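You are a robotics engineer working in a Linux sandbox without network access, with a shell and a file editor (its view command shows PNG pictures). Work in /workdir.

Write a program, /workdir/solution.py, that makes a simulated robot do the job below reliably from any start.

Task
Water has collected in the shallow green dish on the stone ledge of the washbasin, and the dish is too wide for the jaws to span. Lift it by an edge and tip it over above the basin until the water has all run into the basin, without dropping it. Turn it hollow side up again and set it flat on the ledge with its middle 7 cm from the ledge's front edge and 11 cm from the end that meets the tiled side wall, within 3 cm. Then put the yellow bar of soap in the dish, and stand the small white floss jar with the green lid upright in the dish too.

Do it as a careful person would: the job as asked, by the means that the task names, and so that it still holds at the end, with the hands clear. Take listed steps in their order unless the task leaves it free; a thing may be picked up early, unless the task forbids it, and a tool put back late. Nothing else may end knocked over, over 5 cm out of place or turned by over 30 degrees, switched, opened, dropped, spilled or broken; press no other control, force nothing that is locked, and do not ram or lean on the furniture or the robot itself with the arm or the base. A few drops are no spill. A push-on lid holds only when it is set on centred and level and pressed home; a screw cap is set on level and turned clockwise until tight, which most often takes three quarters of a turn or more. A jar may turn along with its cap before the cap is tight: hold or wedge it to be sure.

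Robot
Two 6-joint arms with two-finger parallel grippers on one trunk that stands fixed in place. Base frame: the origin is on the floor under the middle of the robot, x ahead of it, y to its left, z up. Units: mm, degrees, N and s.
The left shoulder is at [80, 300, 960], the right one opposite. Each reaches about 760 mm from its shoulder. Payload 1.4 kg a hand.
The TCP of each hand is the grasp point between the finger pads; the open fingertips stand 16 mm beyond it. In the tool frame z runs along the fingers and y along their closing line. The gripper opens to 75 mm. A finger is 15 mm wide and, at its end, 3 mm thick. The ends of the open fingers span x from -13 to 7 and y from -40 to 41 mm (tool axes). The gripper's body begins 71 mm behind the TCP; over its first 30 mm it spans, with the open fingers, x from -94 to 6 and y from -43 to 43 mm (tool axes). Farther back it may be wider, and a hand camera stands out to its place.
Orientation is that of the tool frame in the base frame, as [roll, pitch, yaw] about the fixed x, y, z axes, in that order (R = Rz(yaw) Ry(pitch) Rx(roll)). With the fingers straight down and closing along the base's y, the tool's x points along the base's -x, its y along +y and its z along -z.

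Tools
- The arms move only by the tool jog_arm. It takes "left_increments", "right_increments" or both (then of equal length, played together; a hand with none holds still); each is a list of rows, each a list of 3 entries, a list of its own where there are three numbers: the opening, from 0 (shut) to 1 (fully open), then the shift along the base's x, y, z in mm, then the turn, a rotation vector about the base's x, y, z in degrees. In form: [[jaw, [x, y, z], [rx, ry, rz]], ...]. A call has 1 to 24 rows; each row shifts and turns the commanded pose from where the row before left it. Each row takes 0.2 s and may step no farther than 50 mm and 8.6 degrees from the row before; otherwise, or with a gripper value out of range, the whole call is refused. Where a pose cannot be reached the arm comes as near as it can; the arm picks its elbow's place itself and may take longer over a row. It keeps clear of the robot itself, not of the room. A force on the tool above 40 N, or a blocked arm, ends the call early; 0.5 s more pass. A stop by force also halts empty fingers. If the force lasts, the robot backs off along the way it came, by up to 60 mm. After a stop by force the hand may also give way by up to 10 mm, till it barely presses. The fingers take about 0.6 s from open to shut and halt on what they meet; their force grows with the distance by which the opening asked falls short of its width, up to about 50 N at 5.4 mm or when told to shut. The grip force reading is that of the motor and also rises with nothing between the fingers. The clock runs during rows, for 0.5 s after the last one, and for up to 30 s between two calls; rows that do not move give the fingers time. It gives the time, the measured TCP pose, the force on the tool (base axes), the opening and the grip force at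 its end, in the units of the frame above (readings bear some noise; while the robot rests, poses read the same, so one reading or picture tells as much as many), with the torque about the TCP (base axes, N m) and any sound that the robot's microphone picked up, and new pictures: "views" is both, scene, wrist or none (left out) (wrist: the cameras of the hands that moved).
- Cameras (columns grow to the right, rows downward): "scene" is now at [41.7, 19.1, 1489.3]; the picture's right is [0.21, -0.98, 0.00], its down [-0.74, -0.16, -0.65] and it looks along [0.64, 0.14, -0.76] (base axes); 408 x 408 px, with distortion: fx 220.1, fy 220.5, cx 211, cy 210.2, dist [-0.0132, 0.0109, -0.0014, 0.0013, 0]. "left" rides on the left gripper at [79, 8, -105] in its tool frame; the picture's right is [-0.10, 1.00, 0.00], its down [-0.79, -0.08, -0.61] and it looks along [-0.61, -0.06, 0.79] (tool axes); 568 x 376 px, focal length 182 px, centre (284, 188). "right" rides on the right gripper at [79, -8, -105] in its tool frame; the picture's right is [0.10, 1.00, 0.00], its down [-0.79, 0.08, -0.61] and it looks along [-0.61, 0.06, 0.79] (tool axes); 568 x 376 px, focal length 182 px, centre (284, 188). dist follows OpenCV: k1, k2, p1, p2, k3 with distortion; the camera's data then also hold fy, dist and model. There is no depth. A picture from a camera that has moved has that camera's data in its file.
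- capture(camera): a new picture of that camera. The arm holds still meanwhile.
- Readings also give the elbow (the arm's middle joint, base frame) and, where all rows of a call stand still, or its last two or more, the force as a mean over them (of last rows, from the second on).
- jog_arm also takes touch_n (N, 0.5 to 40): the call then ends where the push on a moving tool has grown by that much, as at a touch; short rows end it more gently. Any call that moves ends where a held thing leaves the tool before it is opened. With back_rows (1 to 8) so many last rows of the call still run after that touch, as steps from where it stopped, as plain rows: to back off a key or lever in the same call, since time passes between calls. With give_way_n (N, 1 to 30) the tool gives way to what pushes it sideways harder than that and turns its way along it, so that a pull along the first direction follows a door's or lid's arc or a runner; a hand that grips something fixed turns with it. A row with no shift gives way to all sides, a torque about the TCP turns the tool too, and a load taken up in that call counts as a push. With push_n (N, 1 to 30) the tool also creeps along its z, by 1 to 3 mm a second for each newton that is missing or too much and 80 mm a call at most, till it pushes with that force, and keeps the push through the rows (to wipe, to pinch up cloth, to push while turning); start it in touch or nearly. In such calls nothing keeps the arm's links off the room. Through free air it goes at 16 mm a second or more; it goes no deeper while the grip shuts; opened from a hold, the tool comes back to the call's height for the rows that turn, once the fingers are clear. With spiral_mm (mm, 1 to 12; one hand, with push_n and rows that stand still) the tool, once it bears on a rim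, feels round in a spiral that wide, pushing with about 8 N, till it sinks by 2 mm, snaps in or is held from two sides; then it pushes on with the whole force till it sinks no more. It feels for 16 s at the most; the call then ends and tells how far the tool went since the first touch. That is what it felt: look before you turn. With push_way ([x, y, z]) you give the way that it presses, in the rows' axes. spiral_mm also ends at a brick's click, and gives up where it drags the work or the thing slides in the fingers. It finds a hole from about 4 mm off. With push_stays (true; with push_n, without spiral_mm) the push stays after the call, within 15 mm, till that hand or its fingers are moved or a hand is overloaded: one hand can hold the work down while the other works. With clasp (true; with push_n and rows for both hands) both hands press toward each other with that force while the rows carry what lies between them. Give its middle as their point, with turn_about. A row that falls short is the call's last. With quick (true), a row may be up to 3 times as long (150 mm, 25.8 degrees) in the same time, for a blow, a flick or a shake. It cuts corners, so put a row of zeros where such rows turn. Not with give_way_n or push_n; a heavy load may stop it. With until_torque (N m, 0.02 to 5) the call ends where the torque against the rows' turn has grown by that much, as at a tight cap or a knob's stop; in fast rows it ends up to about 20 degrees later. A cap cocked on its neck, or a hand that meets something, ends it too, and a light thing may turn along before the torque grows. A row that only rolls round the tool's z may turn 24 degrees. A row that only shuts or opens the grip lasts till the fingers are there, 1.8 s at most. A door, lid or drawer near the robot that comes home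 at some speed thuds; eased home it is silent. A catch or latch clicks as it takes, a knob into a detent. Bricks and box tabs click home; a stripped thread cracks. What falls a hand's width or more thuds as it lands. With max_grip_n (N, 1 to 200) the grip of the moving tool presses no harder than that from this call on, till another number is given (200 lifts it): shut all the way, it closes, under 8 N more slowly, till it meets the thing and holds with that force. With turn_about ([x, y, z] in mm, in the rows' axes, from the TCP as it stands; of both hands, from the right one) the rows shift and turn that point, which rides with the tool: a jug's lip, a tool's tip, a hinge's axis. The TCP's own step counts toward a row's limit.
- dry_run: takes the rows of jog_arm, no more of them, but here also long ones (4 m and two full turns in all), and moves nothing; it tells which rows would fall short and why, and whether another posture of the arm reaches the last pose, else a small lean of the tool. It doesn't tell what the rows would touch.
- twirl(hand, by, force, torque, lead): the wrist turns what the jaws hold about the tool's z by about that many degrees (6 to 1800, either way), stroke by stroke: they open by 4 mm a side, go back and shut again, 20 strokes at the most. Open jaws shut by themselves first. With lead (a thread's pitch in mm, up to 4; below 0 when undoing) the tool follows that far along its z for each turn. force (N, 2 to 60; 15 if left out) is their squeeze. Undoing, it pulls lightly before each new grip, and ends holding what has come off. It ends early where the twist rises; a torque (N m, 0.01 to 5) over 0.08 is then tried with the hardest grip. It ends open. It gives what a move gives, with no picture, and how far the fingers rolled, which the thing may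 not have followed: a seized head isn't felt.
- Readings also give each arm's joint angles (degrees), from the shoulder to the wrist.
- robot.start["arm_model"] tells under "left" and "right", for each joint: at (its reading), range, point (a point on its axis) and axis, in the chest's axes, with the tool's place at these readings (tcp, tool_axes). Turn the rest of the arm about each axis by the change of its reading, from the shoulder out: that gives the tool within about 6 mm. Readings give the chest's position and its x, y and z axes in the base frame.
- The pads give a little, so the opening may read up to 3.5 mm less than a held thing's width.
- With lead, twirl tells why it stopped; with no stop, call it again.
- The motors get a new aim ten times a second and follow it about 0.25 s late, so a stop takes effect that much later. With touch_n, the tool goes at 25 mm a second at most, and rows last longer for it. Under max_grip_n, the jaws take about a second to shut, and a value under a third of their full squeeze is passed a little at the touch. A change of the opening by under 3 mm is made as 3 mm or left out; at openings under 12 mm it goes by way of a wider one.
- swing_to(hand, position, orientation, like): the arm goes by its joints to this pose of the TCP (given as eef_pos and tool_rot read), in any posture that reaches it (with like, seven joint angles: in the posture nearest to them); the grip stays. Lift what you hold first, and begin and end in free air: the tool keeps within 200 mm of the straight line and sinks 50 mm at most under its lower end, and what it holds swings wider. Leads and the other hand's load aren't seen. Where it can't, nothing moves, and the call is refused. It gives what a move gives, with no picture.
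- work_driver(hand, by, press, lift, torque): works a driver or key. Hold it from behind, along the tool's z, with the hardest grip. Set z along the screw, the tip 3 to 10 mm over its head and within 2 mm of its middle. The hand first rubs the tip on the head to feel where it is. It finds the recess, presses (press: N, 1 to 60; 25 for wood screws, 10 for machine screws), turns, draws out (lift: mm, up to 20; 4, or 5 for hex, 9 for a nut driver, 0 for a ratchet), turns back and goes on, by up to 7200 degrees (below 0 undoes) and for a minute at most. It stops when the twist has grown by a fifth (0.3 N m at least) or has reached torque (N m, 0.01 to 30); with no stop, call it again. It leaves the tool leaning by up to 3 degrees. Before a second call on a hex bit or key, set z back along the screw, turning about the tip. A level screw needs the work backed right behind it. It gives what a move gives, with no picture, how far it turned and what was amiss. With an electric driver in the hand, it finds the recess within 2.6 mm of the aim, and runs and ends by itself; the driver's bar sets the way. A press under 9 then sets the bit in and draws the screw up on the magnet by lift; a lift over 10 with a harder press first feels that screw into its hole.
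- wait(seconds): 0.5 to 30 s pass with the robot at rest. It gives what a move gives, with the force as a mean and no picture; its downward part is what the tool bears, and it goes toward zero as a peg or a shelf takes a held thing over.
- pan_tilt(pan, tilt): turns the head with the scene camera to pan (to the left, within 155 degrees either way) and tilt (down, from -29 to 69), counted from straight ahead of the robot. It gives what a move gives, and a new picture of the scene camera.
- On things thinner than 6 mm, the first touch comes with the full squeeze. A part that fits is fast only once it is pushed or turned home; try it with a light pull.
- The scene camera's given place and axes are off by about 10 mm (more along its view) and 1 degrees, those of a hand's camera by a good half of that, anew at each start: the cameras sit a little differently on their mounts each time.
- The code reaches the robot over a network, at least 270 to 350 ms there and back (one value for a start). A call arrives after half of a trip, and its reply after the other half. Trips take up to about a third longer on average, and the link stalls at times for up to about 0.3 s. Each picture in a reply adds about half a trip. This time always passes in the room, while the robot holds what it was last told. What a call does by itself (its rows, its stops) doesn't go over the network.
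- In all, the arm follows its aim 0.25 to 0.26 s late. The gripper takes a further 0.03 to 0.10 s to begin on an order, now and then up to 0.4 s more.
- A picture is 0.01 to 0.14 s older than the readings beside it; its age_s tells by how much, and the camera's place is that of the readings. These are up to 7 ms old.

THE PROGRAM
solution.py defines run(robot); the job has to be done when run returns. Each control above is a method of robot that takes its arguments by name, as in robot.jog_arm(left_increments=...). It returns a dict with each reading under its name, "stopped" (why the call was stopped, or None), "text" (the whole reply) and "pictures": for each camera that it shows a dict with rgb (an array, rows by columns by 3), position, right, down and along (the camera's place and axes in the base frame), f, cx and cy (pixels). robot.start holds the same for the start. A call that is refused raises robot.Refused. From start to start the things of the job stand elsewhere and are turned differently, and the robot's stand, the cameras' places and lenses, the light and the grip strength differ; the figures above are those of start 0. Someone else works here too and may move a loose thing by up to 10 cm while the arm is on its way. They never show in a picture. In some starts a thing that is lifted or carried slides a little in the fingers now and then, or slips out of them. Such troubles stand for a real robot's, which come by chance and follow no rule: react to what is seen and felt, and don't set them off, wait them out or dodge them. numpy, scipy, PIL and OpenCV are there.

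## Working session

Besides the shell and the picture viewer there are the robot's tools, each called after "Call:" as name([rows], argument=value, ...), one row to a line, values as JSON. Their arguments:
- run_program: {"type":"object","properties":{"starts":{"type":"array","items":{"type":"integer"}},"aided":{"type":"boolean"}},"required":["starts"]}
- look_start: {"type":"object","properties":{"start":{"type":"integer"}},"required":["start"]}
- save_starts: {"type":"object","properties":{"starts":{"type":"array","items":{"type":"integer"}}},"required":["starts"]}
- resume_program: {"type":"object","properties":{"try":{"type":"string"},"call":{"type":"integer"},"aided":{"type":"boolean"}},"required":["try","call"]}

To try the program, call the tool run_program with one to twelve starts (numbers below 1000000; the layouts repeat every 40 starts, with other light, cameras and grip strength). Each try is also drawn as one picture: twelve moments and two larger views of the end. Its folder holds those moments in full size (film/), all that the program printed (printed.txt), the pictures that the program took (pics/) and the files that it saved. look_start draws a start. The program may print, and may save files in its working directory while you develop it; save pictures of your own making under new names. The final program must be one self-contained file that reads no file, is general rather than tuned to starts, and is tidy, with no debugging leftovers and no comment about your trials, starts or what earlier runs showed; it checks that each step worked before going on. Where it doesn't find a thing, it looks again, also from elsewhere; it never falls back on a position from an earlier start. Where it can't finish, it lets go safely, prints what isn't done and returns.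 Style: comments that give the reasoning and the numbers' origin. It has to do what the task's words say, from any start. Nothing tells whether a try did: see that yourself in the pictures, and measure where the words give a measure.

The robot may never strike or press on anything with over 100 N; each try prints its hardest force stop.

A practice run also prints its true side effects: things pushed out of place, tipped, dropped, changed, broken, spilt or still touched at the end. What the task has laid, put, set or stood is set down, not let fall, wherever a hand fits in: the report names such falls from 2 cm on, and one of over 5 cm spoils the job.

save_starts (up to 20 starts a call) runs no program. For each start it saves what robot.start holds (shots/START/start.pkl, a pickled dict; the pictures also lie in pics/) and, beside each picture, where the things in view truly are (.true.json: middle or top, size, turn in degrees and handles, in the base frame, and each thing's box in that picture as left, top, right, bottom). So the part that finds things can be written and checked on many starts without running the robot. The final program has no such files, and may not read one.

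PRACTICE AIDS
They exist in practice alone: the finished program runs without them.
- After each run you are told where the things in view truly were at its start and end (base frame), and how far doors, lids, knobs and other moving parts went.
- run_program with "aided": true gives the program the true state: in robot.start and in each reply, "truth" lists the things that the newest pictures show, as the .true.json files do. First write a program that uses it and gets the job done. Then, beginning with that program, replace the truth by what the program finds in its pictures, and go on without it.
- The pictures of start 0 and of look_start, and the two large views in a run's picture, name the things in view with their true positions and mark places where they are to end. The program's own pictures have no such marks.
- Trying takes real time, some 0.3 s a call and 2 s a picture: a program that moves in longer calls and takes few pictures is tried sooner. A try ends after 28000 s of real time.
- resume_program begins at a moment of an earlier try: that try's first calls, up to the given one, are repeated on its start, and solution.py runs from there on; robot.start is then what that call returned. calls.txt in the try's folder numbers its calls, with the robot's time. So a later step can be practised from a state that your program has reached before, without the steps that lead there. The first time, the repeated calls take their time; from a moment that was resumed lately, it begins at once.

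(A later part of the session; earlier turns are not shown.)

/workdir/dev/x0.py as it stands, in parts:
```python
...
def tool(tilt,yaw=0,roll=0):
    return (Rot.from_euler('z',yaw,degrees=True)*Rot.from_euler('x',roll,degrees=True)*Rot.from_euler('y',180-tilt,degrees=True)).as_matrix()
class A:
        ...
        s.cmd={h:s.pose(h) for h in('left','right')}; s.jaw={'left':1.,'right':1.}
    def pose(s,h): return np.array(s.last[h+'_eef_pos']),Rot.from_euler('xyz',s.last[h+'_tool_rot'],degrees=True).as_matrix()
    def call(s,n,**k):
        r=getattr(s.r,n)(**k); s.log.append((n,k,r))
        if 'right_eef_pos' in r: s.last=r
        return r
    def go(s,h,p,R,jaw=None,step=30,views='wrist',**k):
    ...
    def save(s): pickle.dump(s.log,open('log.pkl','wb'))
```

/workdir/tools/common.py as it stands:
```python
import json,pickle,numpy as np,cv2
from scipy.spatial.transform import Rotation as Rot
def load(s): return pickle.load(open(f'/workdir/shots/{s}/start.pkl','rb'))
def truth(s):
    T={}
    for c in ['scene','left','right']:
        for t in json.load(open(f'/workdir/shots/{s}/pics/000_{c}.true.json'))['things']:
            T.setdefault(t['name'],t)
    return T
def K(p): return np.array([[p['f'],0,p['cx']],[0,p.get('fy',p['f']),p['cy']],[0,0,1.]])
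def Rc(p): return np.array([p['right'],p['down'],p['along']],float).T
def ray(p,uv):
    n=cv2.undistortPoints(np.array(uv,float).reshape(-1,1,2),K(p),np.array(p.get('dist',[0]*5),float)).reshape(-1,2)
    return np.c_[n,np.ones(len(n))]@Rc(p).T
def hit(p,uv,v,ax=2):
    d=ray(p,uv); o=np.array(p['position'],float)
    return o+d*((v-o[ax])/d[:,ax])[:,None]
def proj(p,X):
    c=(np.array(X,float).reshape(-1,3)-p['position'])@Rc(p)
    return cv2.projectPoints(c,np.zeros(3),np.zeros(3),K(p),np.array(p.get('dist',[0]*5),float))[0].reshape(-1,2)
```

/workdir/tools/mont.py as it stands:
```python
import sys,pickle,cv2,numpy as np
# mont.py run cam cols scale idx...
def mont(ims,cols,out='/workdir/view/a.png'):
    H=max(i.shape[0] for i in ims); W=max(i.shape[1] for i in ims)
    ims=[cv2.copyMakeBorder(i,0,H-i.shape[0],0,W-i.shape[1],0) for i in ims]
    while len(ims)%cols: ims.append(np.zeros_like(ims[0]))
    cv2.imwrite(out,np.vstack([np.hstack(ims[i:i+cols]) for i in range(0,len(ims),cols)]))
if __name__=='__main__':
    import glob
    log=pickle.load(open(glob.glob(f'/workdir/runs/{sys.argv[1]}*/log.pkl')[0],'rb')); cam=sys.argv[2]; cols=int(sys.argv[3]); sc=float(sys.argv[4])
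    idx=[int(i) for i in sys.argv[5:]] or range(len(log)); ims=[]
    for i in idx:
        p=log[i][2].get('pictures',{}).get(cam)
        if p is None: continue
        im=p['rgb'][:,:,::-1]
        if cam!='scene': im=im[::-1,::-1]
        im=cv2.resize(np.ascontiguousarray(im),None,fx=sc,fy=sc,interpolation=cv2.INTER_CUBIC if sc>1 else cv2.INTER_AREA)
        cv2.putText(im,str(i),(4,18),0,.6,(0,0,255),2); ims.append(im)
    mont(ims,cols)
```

View /workdir/view/a.png

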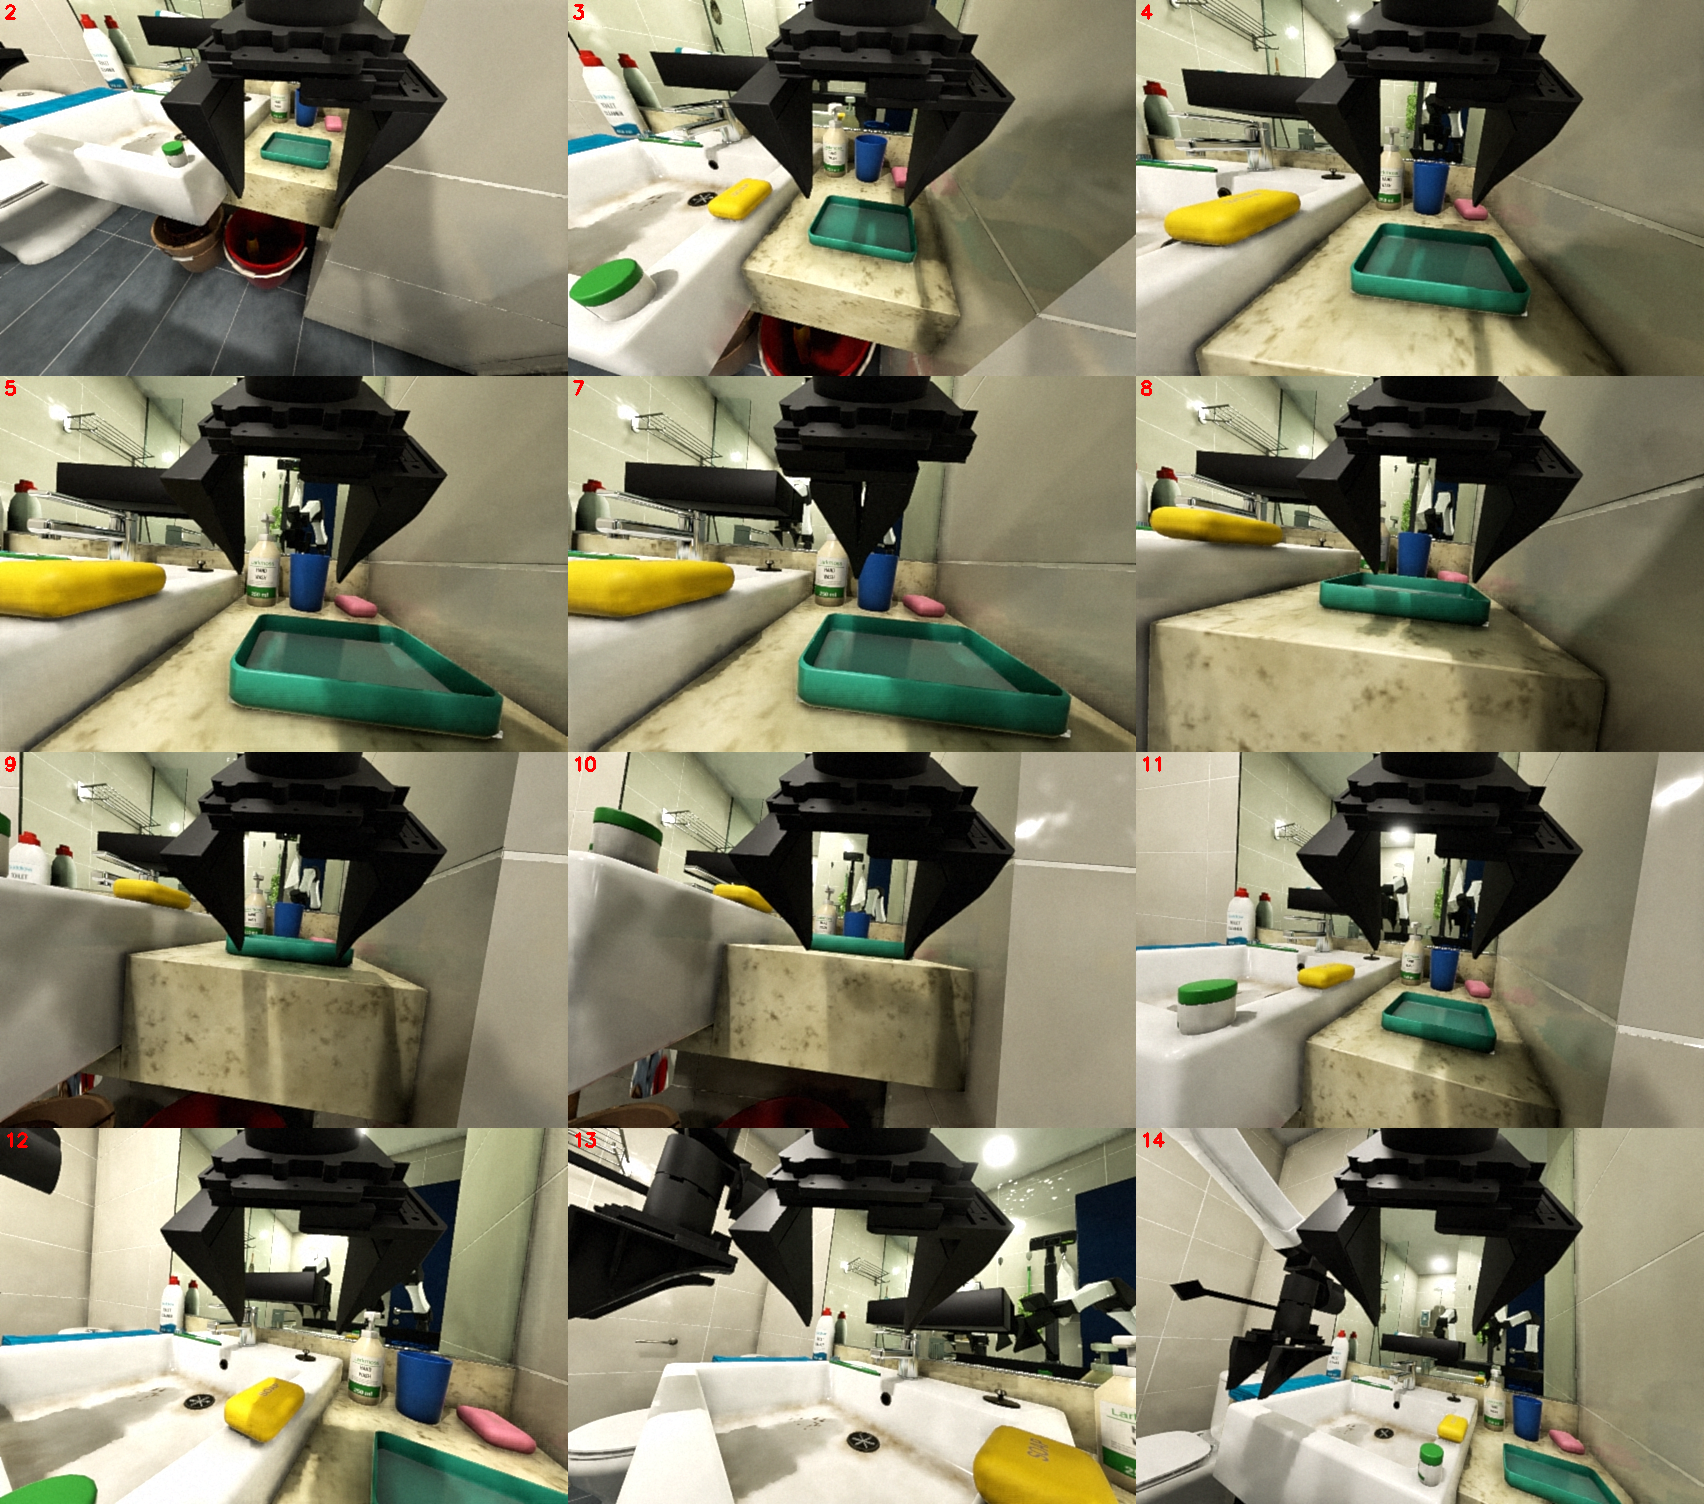

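```bash
cd /workdir; python3 - <<'E'
import sys; sys.path.insert(0,'tools')
from common import *
from mont import mont
log=pickle.load(open('runs/004_start0/log.pkl','rb'))
g=lambda i,c:np.ascontiguousarray(log[i][2]['pictures'][c]['rgb'][::-1,::-1,::-1])
gam=lambda im:(255*(im/255.)**.55).astype(np.uint8)
a=cv2.resize(g(5,'right')[220:376,215:520],None,fx=3.7,fy=3.7,interpolation=cv2.INTER_CUBIC)
b=np.vstack([np.hstack([gam(g(16,'left')),gam(g(17,'left'))]),np.hstack([gam(g(18,'left')),gam(g(20,'left'))])])
cv2.imwrite('view/a.png',np.vstack([cv2.copyMakeBorder(a,0,0,0,1136-a.shape[1],0),b]))
print(log[5][2]['truth'][0])
E
```

```text
{'name': 'laundry tablet dish', 'centre': [673.0, -151.0, 760.0], 'size': [160.0, 110.0, 25.0], 'yaw': 90.0, 'tilt': 0, 'foot_top_z': [748.0, 773.0]}
```

View /workdir/view/a.png

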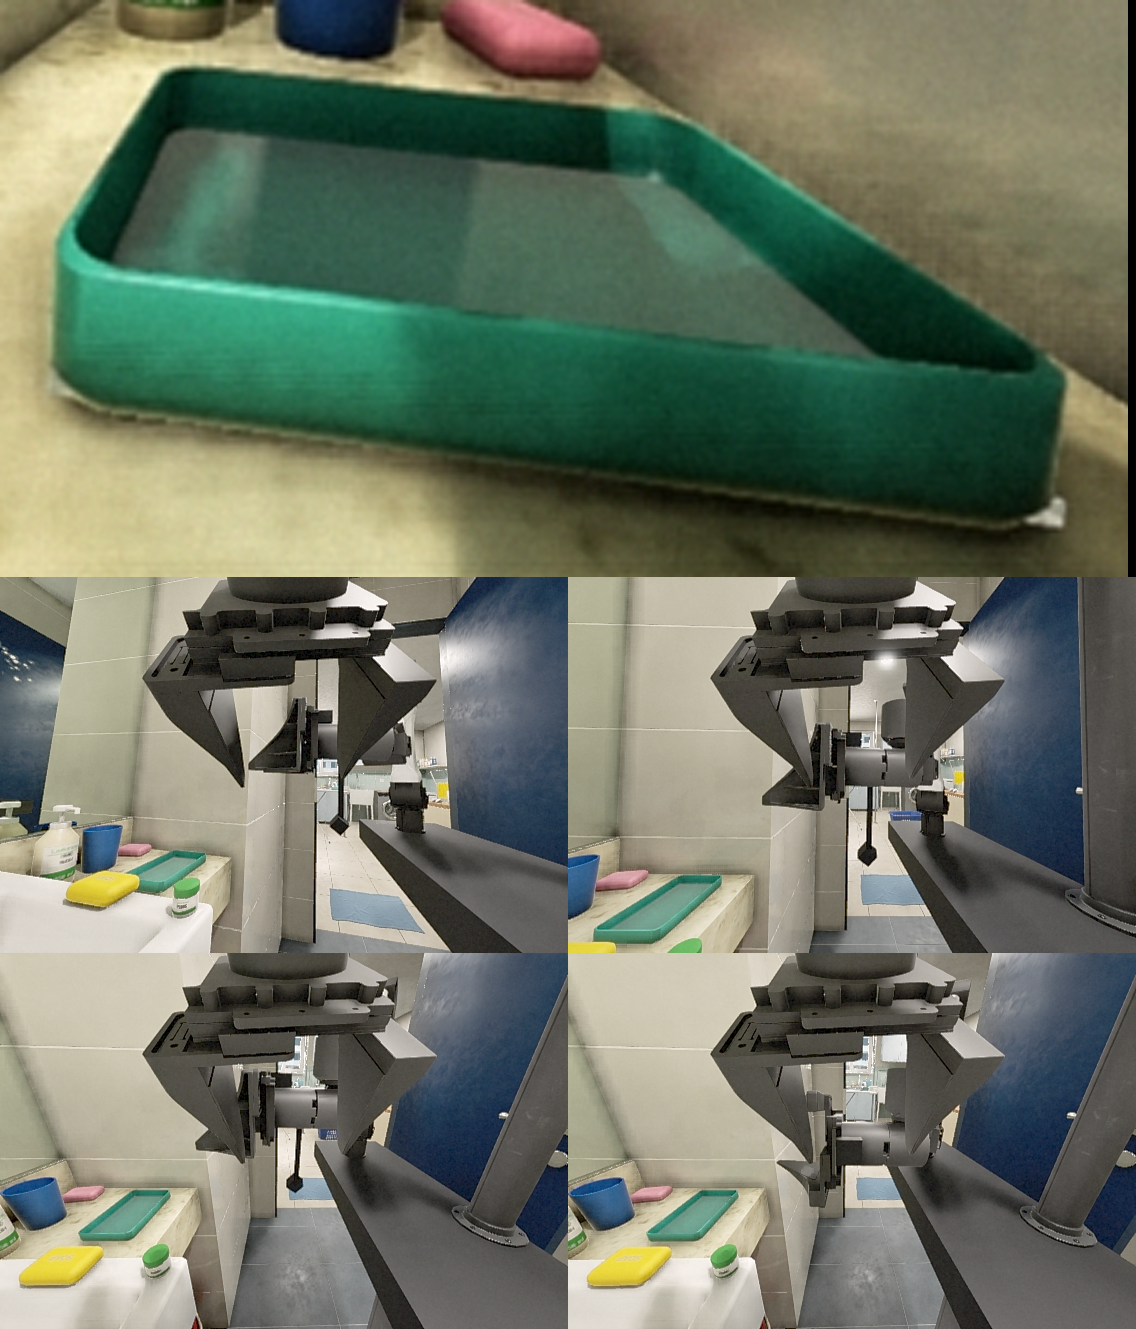

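```bash
cd /workdir; python3 - <<'E'
import sys; sys.path.insert(0,'tools')
from common import *
from mont import mont
log=pickle.load(open('runs/004_start0/log.pkl','rb'))
gam=lambda im:(255*(im/255.)**.5).astype(np.uint8)
def view(i,cam,h,plane='xz',off=0,S=3):
    r=log[i][2]; p=r['pictures'][cam]
    if h+'_eef_pos' not in r: r=log[i-1][2]
    P=np.array(r[h+'_eef_pos']); R=Rot.from_euler('xyz',r[h+'_tool_rot'],degrees=True).as_matrix()
    zz,xx=np.meshgrid(np.arange(-250,40,1/S),np.arange(-130,130,1/S))
    L=np.c_[xx.ravel(),np.full(xx.size,off),zz.ravel()] if plane=='xz' else np.c_[np.full(xx.size,off),xx.ravel(),zz.ravel()]
    uv=proj(p,L@R.T+P).reshape(xx.shape+(2,)).astype(np.float32)
    im=gam(cv2.remap(p['rgb'][:,:,::-1].copy(),uv[...,0],uv[...,1],cv2.INTER_CUBIC))
    for v in range(-250,40,50): cv2.line(im,((v+250)*S,0),((v+250)*S,999),(0,200,255),1); cv2.putText(im,str(v),((v+250)*S+2,12),0,.4,(0,0,255))
    for v in range(-100,130,50): cv2.line(im,(0,(v+130)*S),(999,(v+130)*S),(0,200,255),1); cv2.putText(im,str(v),(2,(v+130)*S-2),0,.4,(0,0,255))
    return im
mont([view(16,'left','right',S=2),view(17,'left','right',S=2),view(14,'right','left',S=2),view(14,'scene','right','yz',-44,S=2),view(15,'scene','right','yz',-44,S=2) ,view(20,'left','right','yz',-44,S=2)] if 'scene' in log[14][2]['pictures'] else [view(16,'left','right',S=2),view(17,'left','right',S=2),view(14,'right','left',S=2),view(16,'scene','right','yz',-44,S=2),view(12,'scene','right','yz',-44,S=2) ,view(13,'scene','right','yz',-44,S=2)],3)
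E
```

```text
(no output)
```

View /workdir/view/a.png

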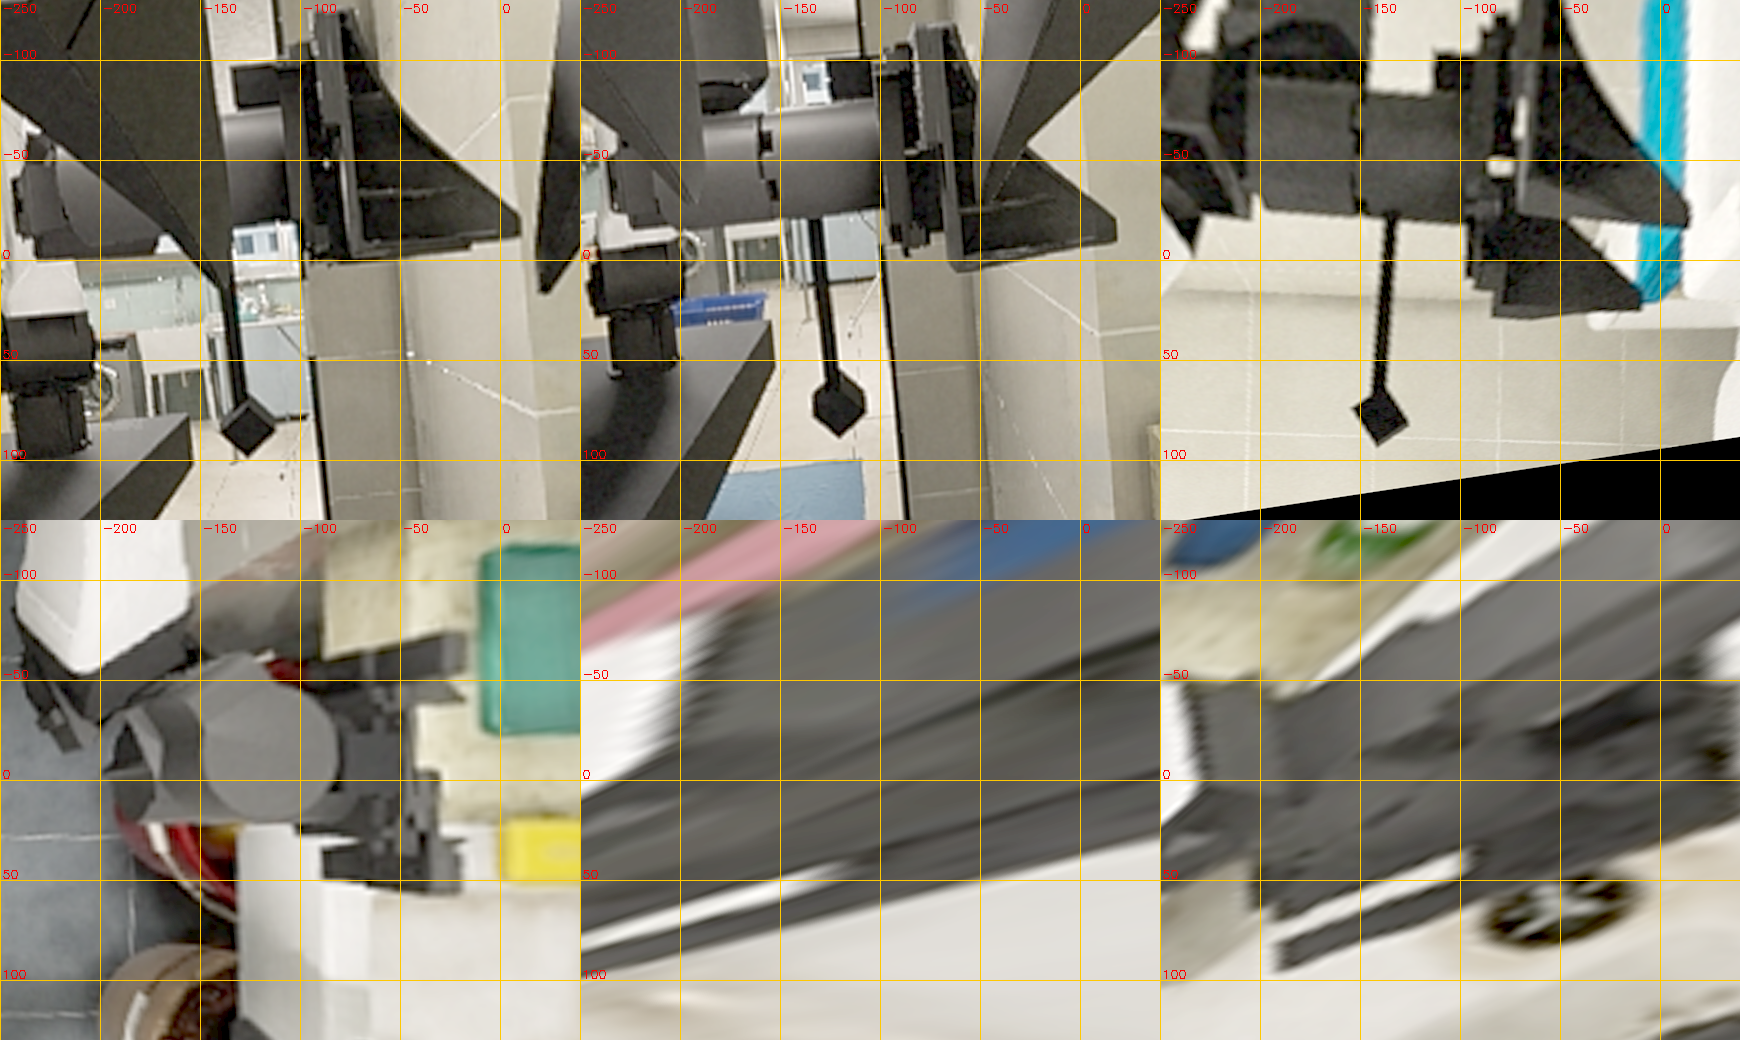

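```bash
cd /workdir; cat > tools/manh.py <<'E'
import sys; sys.path.insert(0,'/workdir/tools')
from common import *
np.set_printoptions(precision=1,suppress=True,linewidth=160)
LSD=cv2.createLineSegmentDetector(cv2.LSD_REFINE_STD,1.0,0.6,1.2)
def segs(p,hand):
    g=cv2.cvtColor(p['rgb'],cv2.COLOR_RGB2GRAY); g=cv2.GaussianBlur(g,(0,0),0.8)
    L=LSD.detect(g)[0].reshape(-1,4); ln=np.hypot(*(L[:,:2]-L[:,2:]).T); ok=ln>14
    if hand:
        m=(L[:,:2]+L[:,2:])/2
        poly=np.array([[215,155],[350,160],[445,285],[400,380],[140,380],[80,280]],np.float32)
        ok&=np.array([cv2.pointPolygonTest(poly,(float(u),float(v)),False)<0 for u,v in m])
    return L[ok],ln[ok]
def manh(p,hand,draw=False):
    L,ln=segs(p,hand)
    a=ray(p,L[:,:2]); b=ray(p,L[:,2:]); a/=np.linalg.norm(a,axis=1)[:,None]; b/=np.linalg.norm(b,axis=1)[:,None]
    n=np.cross(a,b); arc=np.linalg.norm(n,axis=1); n/=arc[:,None]; mid=a+b; mid/=np.linalg.norm(mid,axis=1)[:,None]
    R=np.eye(3)
    for tol in [5,4,3,2,1.5,1,1,.7,.7,.5,.5,.5]:
        N=n@R.T; M=mid@R.T; s=np.sqrt(1-M**2+1e-6)
        e=N/s; k=np.argmin(abs(e),1); i=np.arange(len(k)); r=e[i,k]
        sig=np.hypot(np.radians(tol),0.25/ln)
        w=1/(np.radians(.25)**2+(1.5/ln**1.5)**2)/(1+(r/sig)**2)**2*(s[i,k]>.3)
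        J=np.cross(N,np.eye(3)[k])/s[i,k][:,None]
        H=J.T@(J*w[:,None])+np.eye(3)/np.radians(4)**2
        d=-np.linalg.solve(H,J.T@(w*r)+Rot.from_matrix(R).as_rotvec()/np.radians(4)**2); R=Rot.from_rotvec(d).as_matrix()@R
    inl=abs(r)<2*sig
    if draw:
        im=p['rgb'][:,:,::-1].copy()
        for l,kk,o in zip(L,k,inl): cv2.line(im,tuple(np.int32(l[:2])),tuple(np.int32(l[2:])),[(0,0,255),(0,255,0),(255,0,0)][kk] if o else (255,0,255),1)
        return im
    return R,np.degrees(np.sqrt(np.diag(np.linalg.inv(H)))),inl.sum()
if __name__=='__main__':
    log=pickle.load(open('/workdir/runs/004_start0/log.pkl','rb'))
    for i,(n,k,r) in enumerate(log):
        for c,p in r.get('pictures',{}).items():
            if c=='left': continue
            R,s,m=manh(p,c!='scene'); rv=Rot.from_matrix(R).as_rotvec(degrees=True)
            Rt=Rot.from_euler('xyz',r['right_tool_rot'],degrees=True).as_matrix()
            print(i,c,rv,'tool',rv@Rt,np.round(s,2).tolist(),m,np.array(r['right_joint angles']))
    for s in range(14):
        d=load(s); print(s,*[(c,Rot.from_matrix(manh(p,c!='scene')[0]).as_rotvec(degrees=True)) for c,p in d['pictures'].items()])
    from mont import mont
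    mont([manh(log[i][2]['pictures'][c],c!='scene',True) for i,c in[(1,'scene'),(3,'right'),(4,'right'),(5,'right'),(11,'right'),(13,'right')]],3)
E
python3 tools/manh.py
```

```text
0 scene [ 0.1 -0.5  0.1] tool [-0.1 -0.5 -0.1] [0.07, 0.11, 0.08] 143 [ -0.2   7.9   0.  118.4  53.6  89.7  -0.3]
0 right [-0.8 -0.4  0.4] tool [ 0.8 -0.4 -0.4] [0.11, 0.1, 0.08] 75 [ -0.2   7.9   0.  118.4  53.6  89.7  -0.3]
1 scene [ 0.1 -0.6 -0. ] tool [-0.1 -0.6  0. ] [0.07, 0.09, 0.1] 149 [ -0.3   7.9   0.  118.4  53.6  89.7  -0.3]
2 right [-1.2 -0.5  0.3] tool [ 1.2 -0.3 -0.5] [0.13, 0.12, 0.11] 79 [ 17.1  16.1   0.  103.2  51.   90.9   6.9]
3 scene [ 0.1 -0.6  0.1] tool [-0.1 -0.6 -0. ] [0.07, 0.08, 0.1] 148 [17.  52.5  0.  45.9 61.6 93.7 10.9]
3 right [-1.1 -0.1  0.2] tool [ 0.9 -0.  -0.5] [0.15, 0.1, 0.11] 51 [17.  52.5  0.  45.9 61.6 93.7 10.9]
4 right [-0.9 -0.1  0.1] tool [ 0.6 -0.1 -0.7] [0.12, 0.07, 0.11] 89 [ 19.1  51.    0.   65.1  26.1 102.   14.8]
5 right [-1.2  0.2 -0.6] tool [ 1.2  0.1 -0.6] [0.09, 0.08, 0.11] 101 [ 21.9  55.    0.   68.2   8.2 106.2  14.7]
6 right [-0.1 -0.3  0.6] tool [-0.4 -0.3 -0.5] [0.13, 0.07, 0.13] 87 [ 21.9  55.    0.   68.2   8.2 106.2  14.7]
7 right [-1.1  0.1 -0.4] tool [ 1.   0.1 -0.6] [0.11, 0.07, 0.13] 88 [ 21.9  55.1   0.   68.3   8.2 106.2  14.7]
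8 right [-1.3  0.2  0. ] tool [ 0.8  0.2 -1. ] [0.1, 0.09, 0.17] 72 [ 16.6  44.3   0.   97.1  -9.5 102.9  10.9]
9 right [-1.2  0.  -0.4] tool [ 1.1  0.  -0.6] [0.09, 0.11, 0.17] 63 [ 21.3  39.4   0.  112.8 -19.2 105.9  13.7]
10 right [-1.2 -0.3 -0.4] tool [ 1.1 -0.3 -0.8] [0.11, 0.09, 0.19] 49 [ 24.4  38.4   0.  126.9 -37.4 109.6  14.3]
11 right [-1.3 -0.2 -0. ] tool [ 0.9  0.  -1. ] [0.08, 0.11, 0.14] 68 [ 20.3  19.9   0.  113.5  -2.2  97.9   7. ]
12 scene [ 0.  -0.5 -0.1] tool [ 0.2 -0.5 -0.1] [0.08, 0.08, 0.1] 150 [29.8 46.7  0.  68.3 14.5 94.   3.4]
12 right [-1.2 -0.5 -0.3] tool [ 1.   0.1 -0.8] [0.17, 0.08, 0.16] 68 [29.8 46.7  0.  68.3 14.5 94.   3.4]
13 scene [ 0.1 -0.5  0. ] tool [ 0.1 -0.5 -0.3] [0.07, 0.08, 0.1] 135 [38.9 50.4  0.  69.   0.9 85.2 -2.8]
13 right [-1.  -0.5 -0.5] tool [ 1.   0.3 -0.7] [0.1, 0.11, 0.1] 88 [38.9 50.4  0.  69.   0.9 85.2 -2.8]
14 right [-1.3 -0.9 -0.5] tool [ 1.2 -0.4 -1.1] [0.11, 0.07, 0.13] 81 [ 55.4  -2.6   0.  120.    7.6 119.6  19.5]
15 right [-1.3 -0.7 -0.6] tool [ 0.5 -0.7 -1.3] [0.08, 0.1, 0.12] 100 [ 57.2   9.6   0.  137.5 -57.2 146.9   0.3]
16 scene [ 0.1 -0.6  0. ] tool [-0.  -0.6  0.1] [0.07, 0.08, 0.09] 140 [ 57.2   9.6   0.  137.5 -57.2 146.9   0.3]
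17 scene [ 0.1 -0.5 -0. ] tool [ 0.  -0.5  0.1] [0.07, 0.09, 0.09] 142 [ 57.2   9.6   0.  137.5 -57.2 146.9   0.3]
18 scene [ 0.1 -0.5 -0. ] tool [ 0.  -0.5  0.1] [0.07, 0.09, 0.1] 126 [ 57.2   9.6   0.  137.5 -57.2 146.9   0.3]
0 ('scene', array([ 0.1, -0.5,  0.1])) ('right', array([-0.8, -0.4,  0.4])) ('left', array([0.1, 3.2, 3.7]))
1 ('scene', array([ 0.7, -0.9, -0.6])) ('right', array([ 1. , -2.5,  0.9])) ('left', array([ 0.7,  2.2, -1.8]))
2 ('scene', array([ 0.6,  1. , -0.4])) ('right', array([ 2. ,  2. , -1.4])) ('left', array([-1.8,  3. ,  0.6]))
3 ('scene', array([ 0.3, -0.4, -0.2])) ('right', array([-0.6,  0.1,  3.6])) ('left', array([-0.6, -0.8,  2.9]))
4 ('scene', array([-0.4,  0.7, -0. ])) ('right', array([-0.2,  0.8,  3.8])) ('left', array([ 1.2, -3. ,  1. ]))
5 ('scene', array([0. , 0.7, 0. ])) ('right', array([ 2.1,  0.7, -0.6])) ('left', array([ 2.8, -0.8, -1.3]))
6 ('scene', array([0. , 0.7, 0.5])) ('right', array([ 0.2, -3.9, -3.7])) ('left', array([-1.1,  1.9,  0.4]))
7 ('scene', array([-0. , -0.2, -0.3])) ('right', array([-0.2, -0.1, -1.2])) ('left', array([-1.1, -0.6,  3.2]))
8 ('scene', array([ 0.2,  1.4, -0.4])) ('right', array([-2.5, -0.5, -0.5])) ('left', array([ 0.2, -2.1, -4.4]))
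9 ('scene', array([-0.1,  1. , -0.8])) ('right', array([ 0.1, -1.5, -1.7])) ('left', array([ 0.7, -1.8, -1.8]))
10 ('scene', array([0.5, 0.1, 0.2])) ('right', array([ 1. , -1.8,  3. ])) ('left', array([-0. ,  1.1, -2.4]))
11 ('scene', array([ 0.5,  0.4, -0.5])) ('right', array([-0.3,  1.2, -2.8])) ('left', array([ 0.6, -3.4,  3.1]))
12 ('scene', array([-0.3,  0.5,  0.7])) ('right', array([1.6, 1.7, 1.7])) ('left', array([ 2.4,  3.2, -0.6]))
13 ('scene', array([ 0.4, -1.3, -0.5])) ('right', array([-1.8,  3.2, -3.2])) ('left', array([-0.9,  2. ,  1.2]))
```

View /workdir/view/a.png

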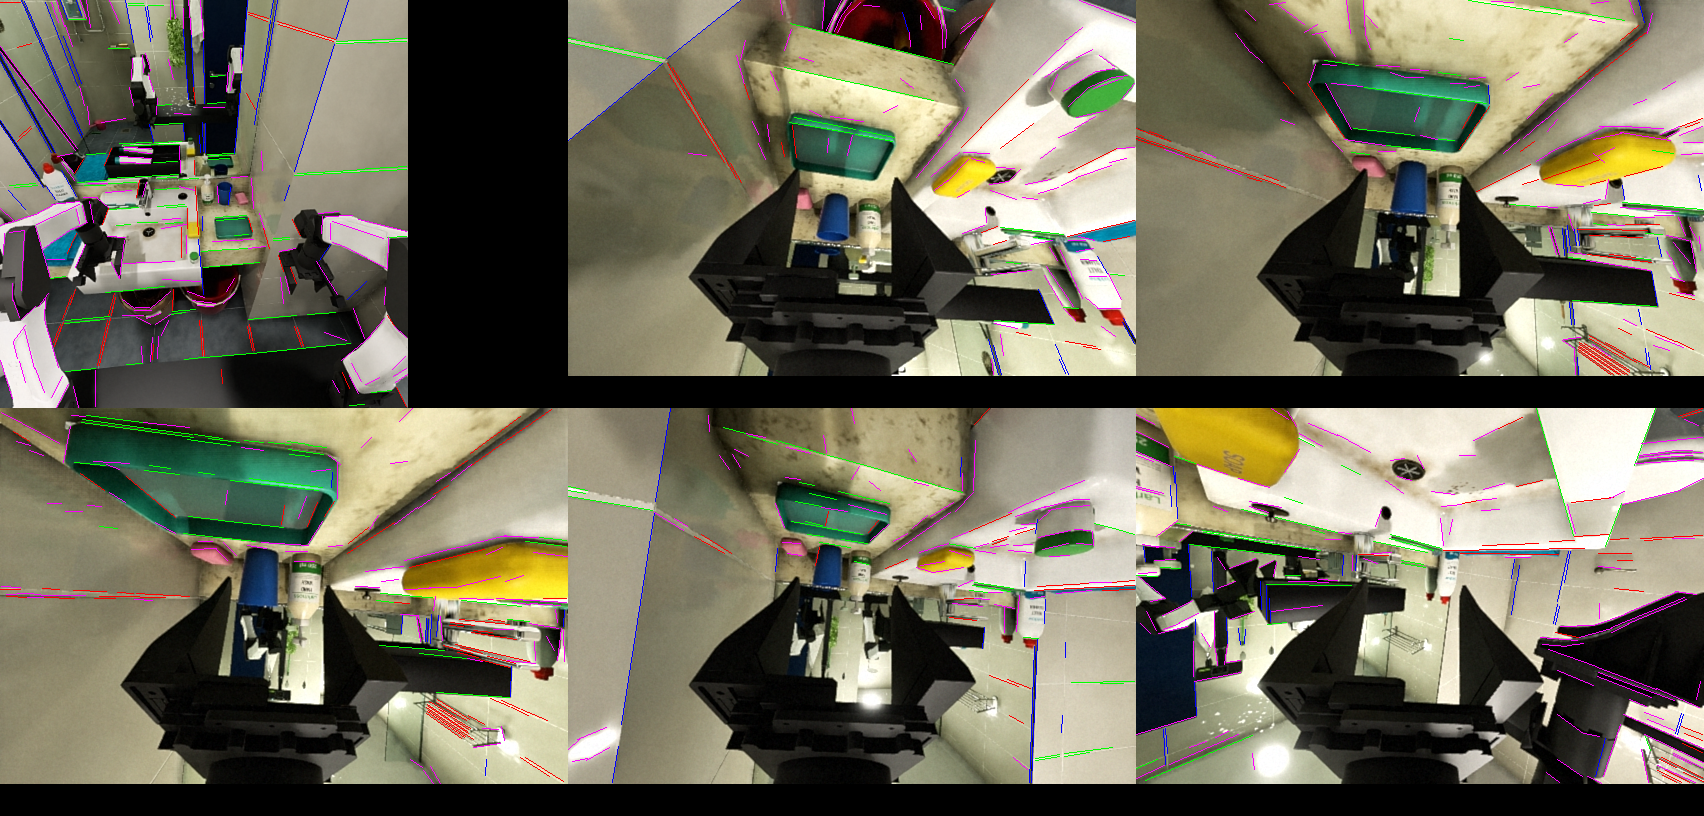

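```bash
cd /workdir; cat dev/x0.py > solution.py; cat >> solution.py <<'E'
def run(robot):
    a=A(robot)
    try:
        T={t['name']:t for t in robot.start['truth']}
        o=np.array(T['wash basin']['centre'])-[713,243,615]
        a.go('left',[300,420,950],tool(10,0),views='none')
        r=a.call('pan_tilt',pan=0,tilt=48)
        a.go('right',[370,-160,930],tool(10,10))
        for p,R in [([470,-60,930],tool(10,20)),([500,-130,900],tool(15,0)),([560,-130,900],tool(30,5)),([620,-110,860],tool(45,0)),([620,-130,830],tool(45,0)),([600,-130,820],tool(50,10)),
                    ([560,-130,860],tool(45,0,25)),([560,-130,860],tool(45,0,-25)),([560,-60,900],tool(35,25)),([620,0,890],tool(50,25)),([500,40,900],tool(35,35)),([480,140,910],tool(50,65)),([540,100,950],tool(60,30,50)),([560,100,980],tool(85,35,100)),([500,-60,930],tool(25,15))]:
            a.go('right',np.array(p)+o,R,step=45)
        a.go('right',np.array([500,-60,930])+o,tool(25,15),jaw=0.3)
    finally: a.save()
E
```

```text
(no output)
```

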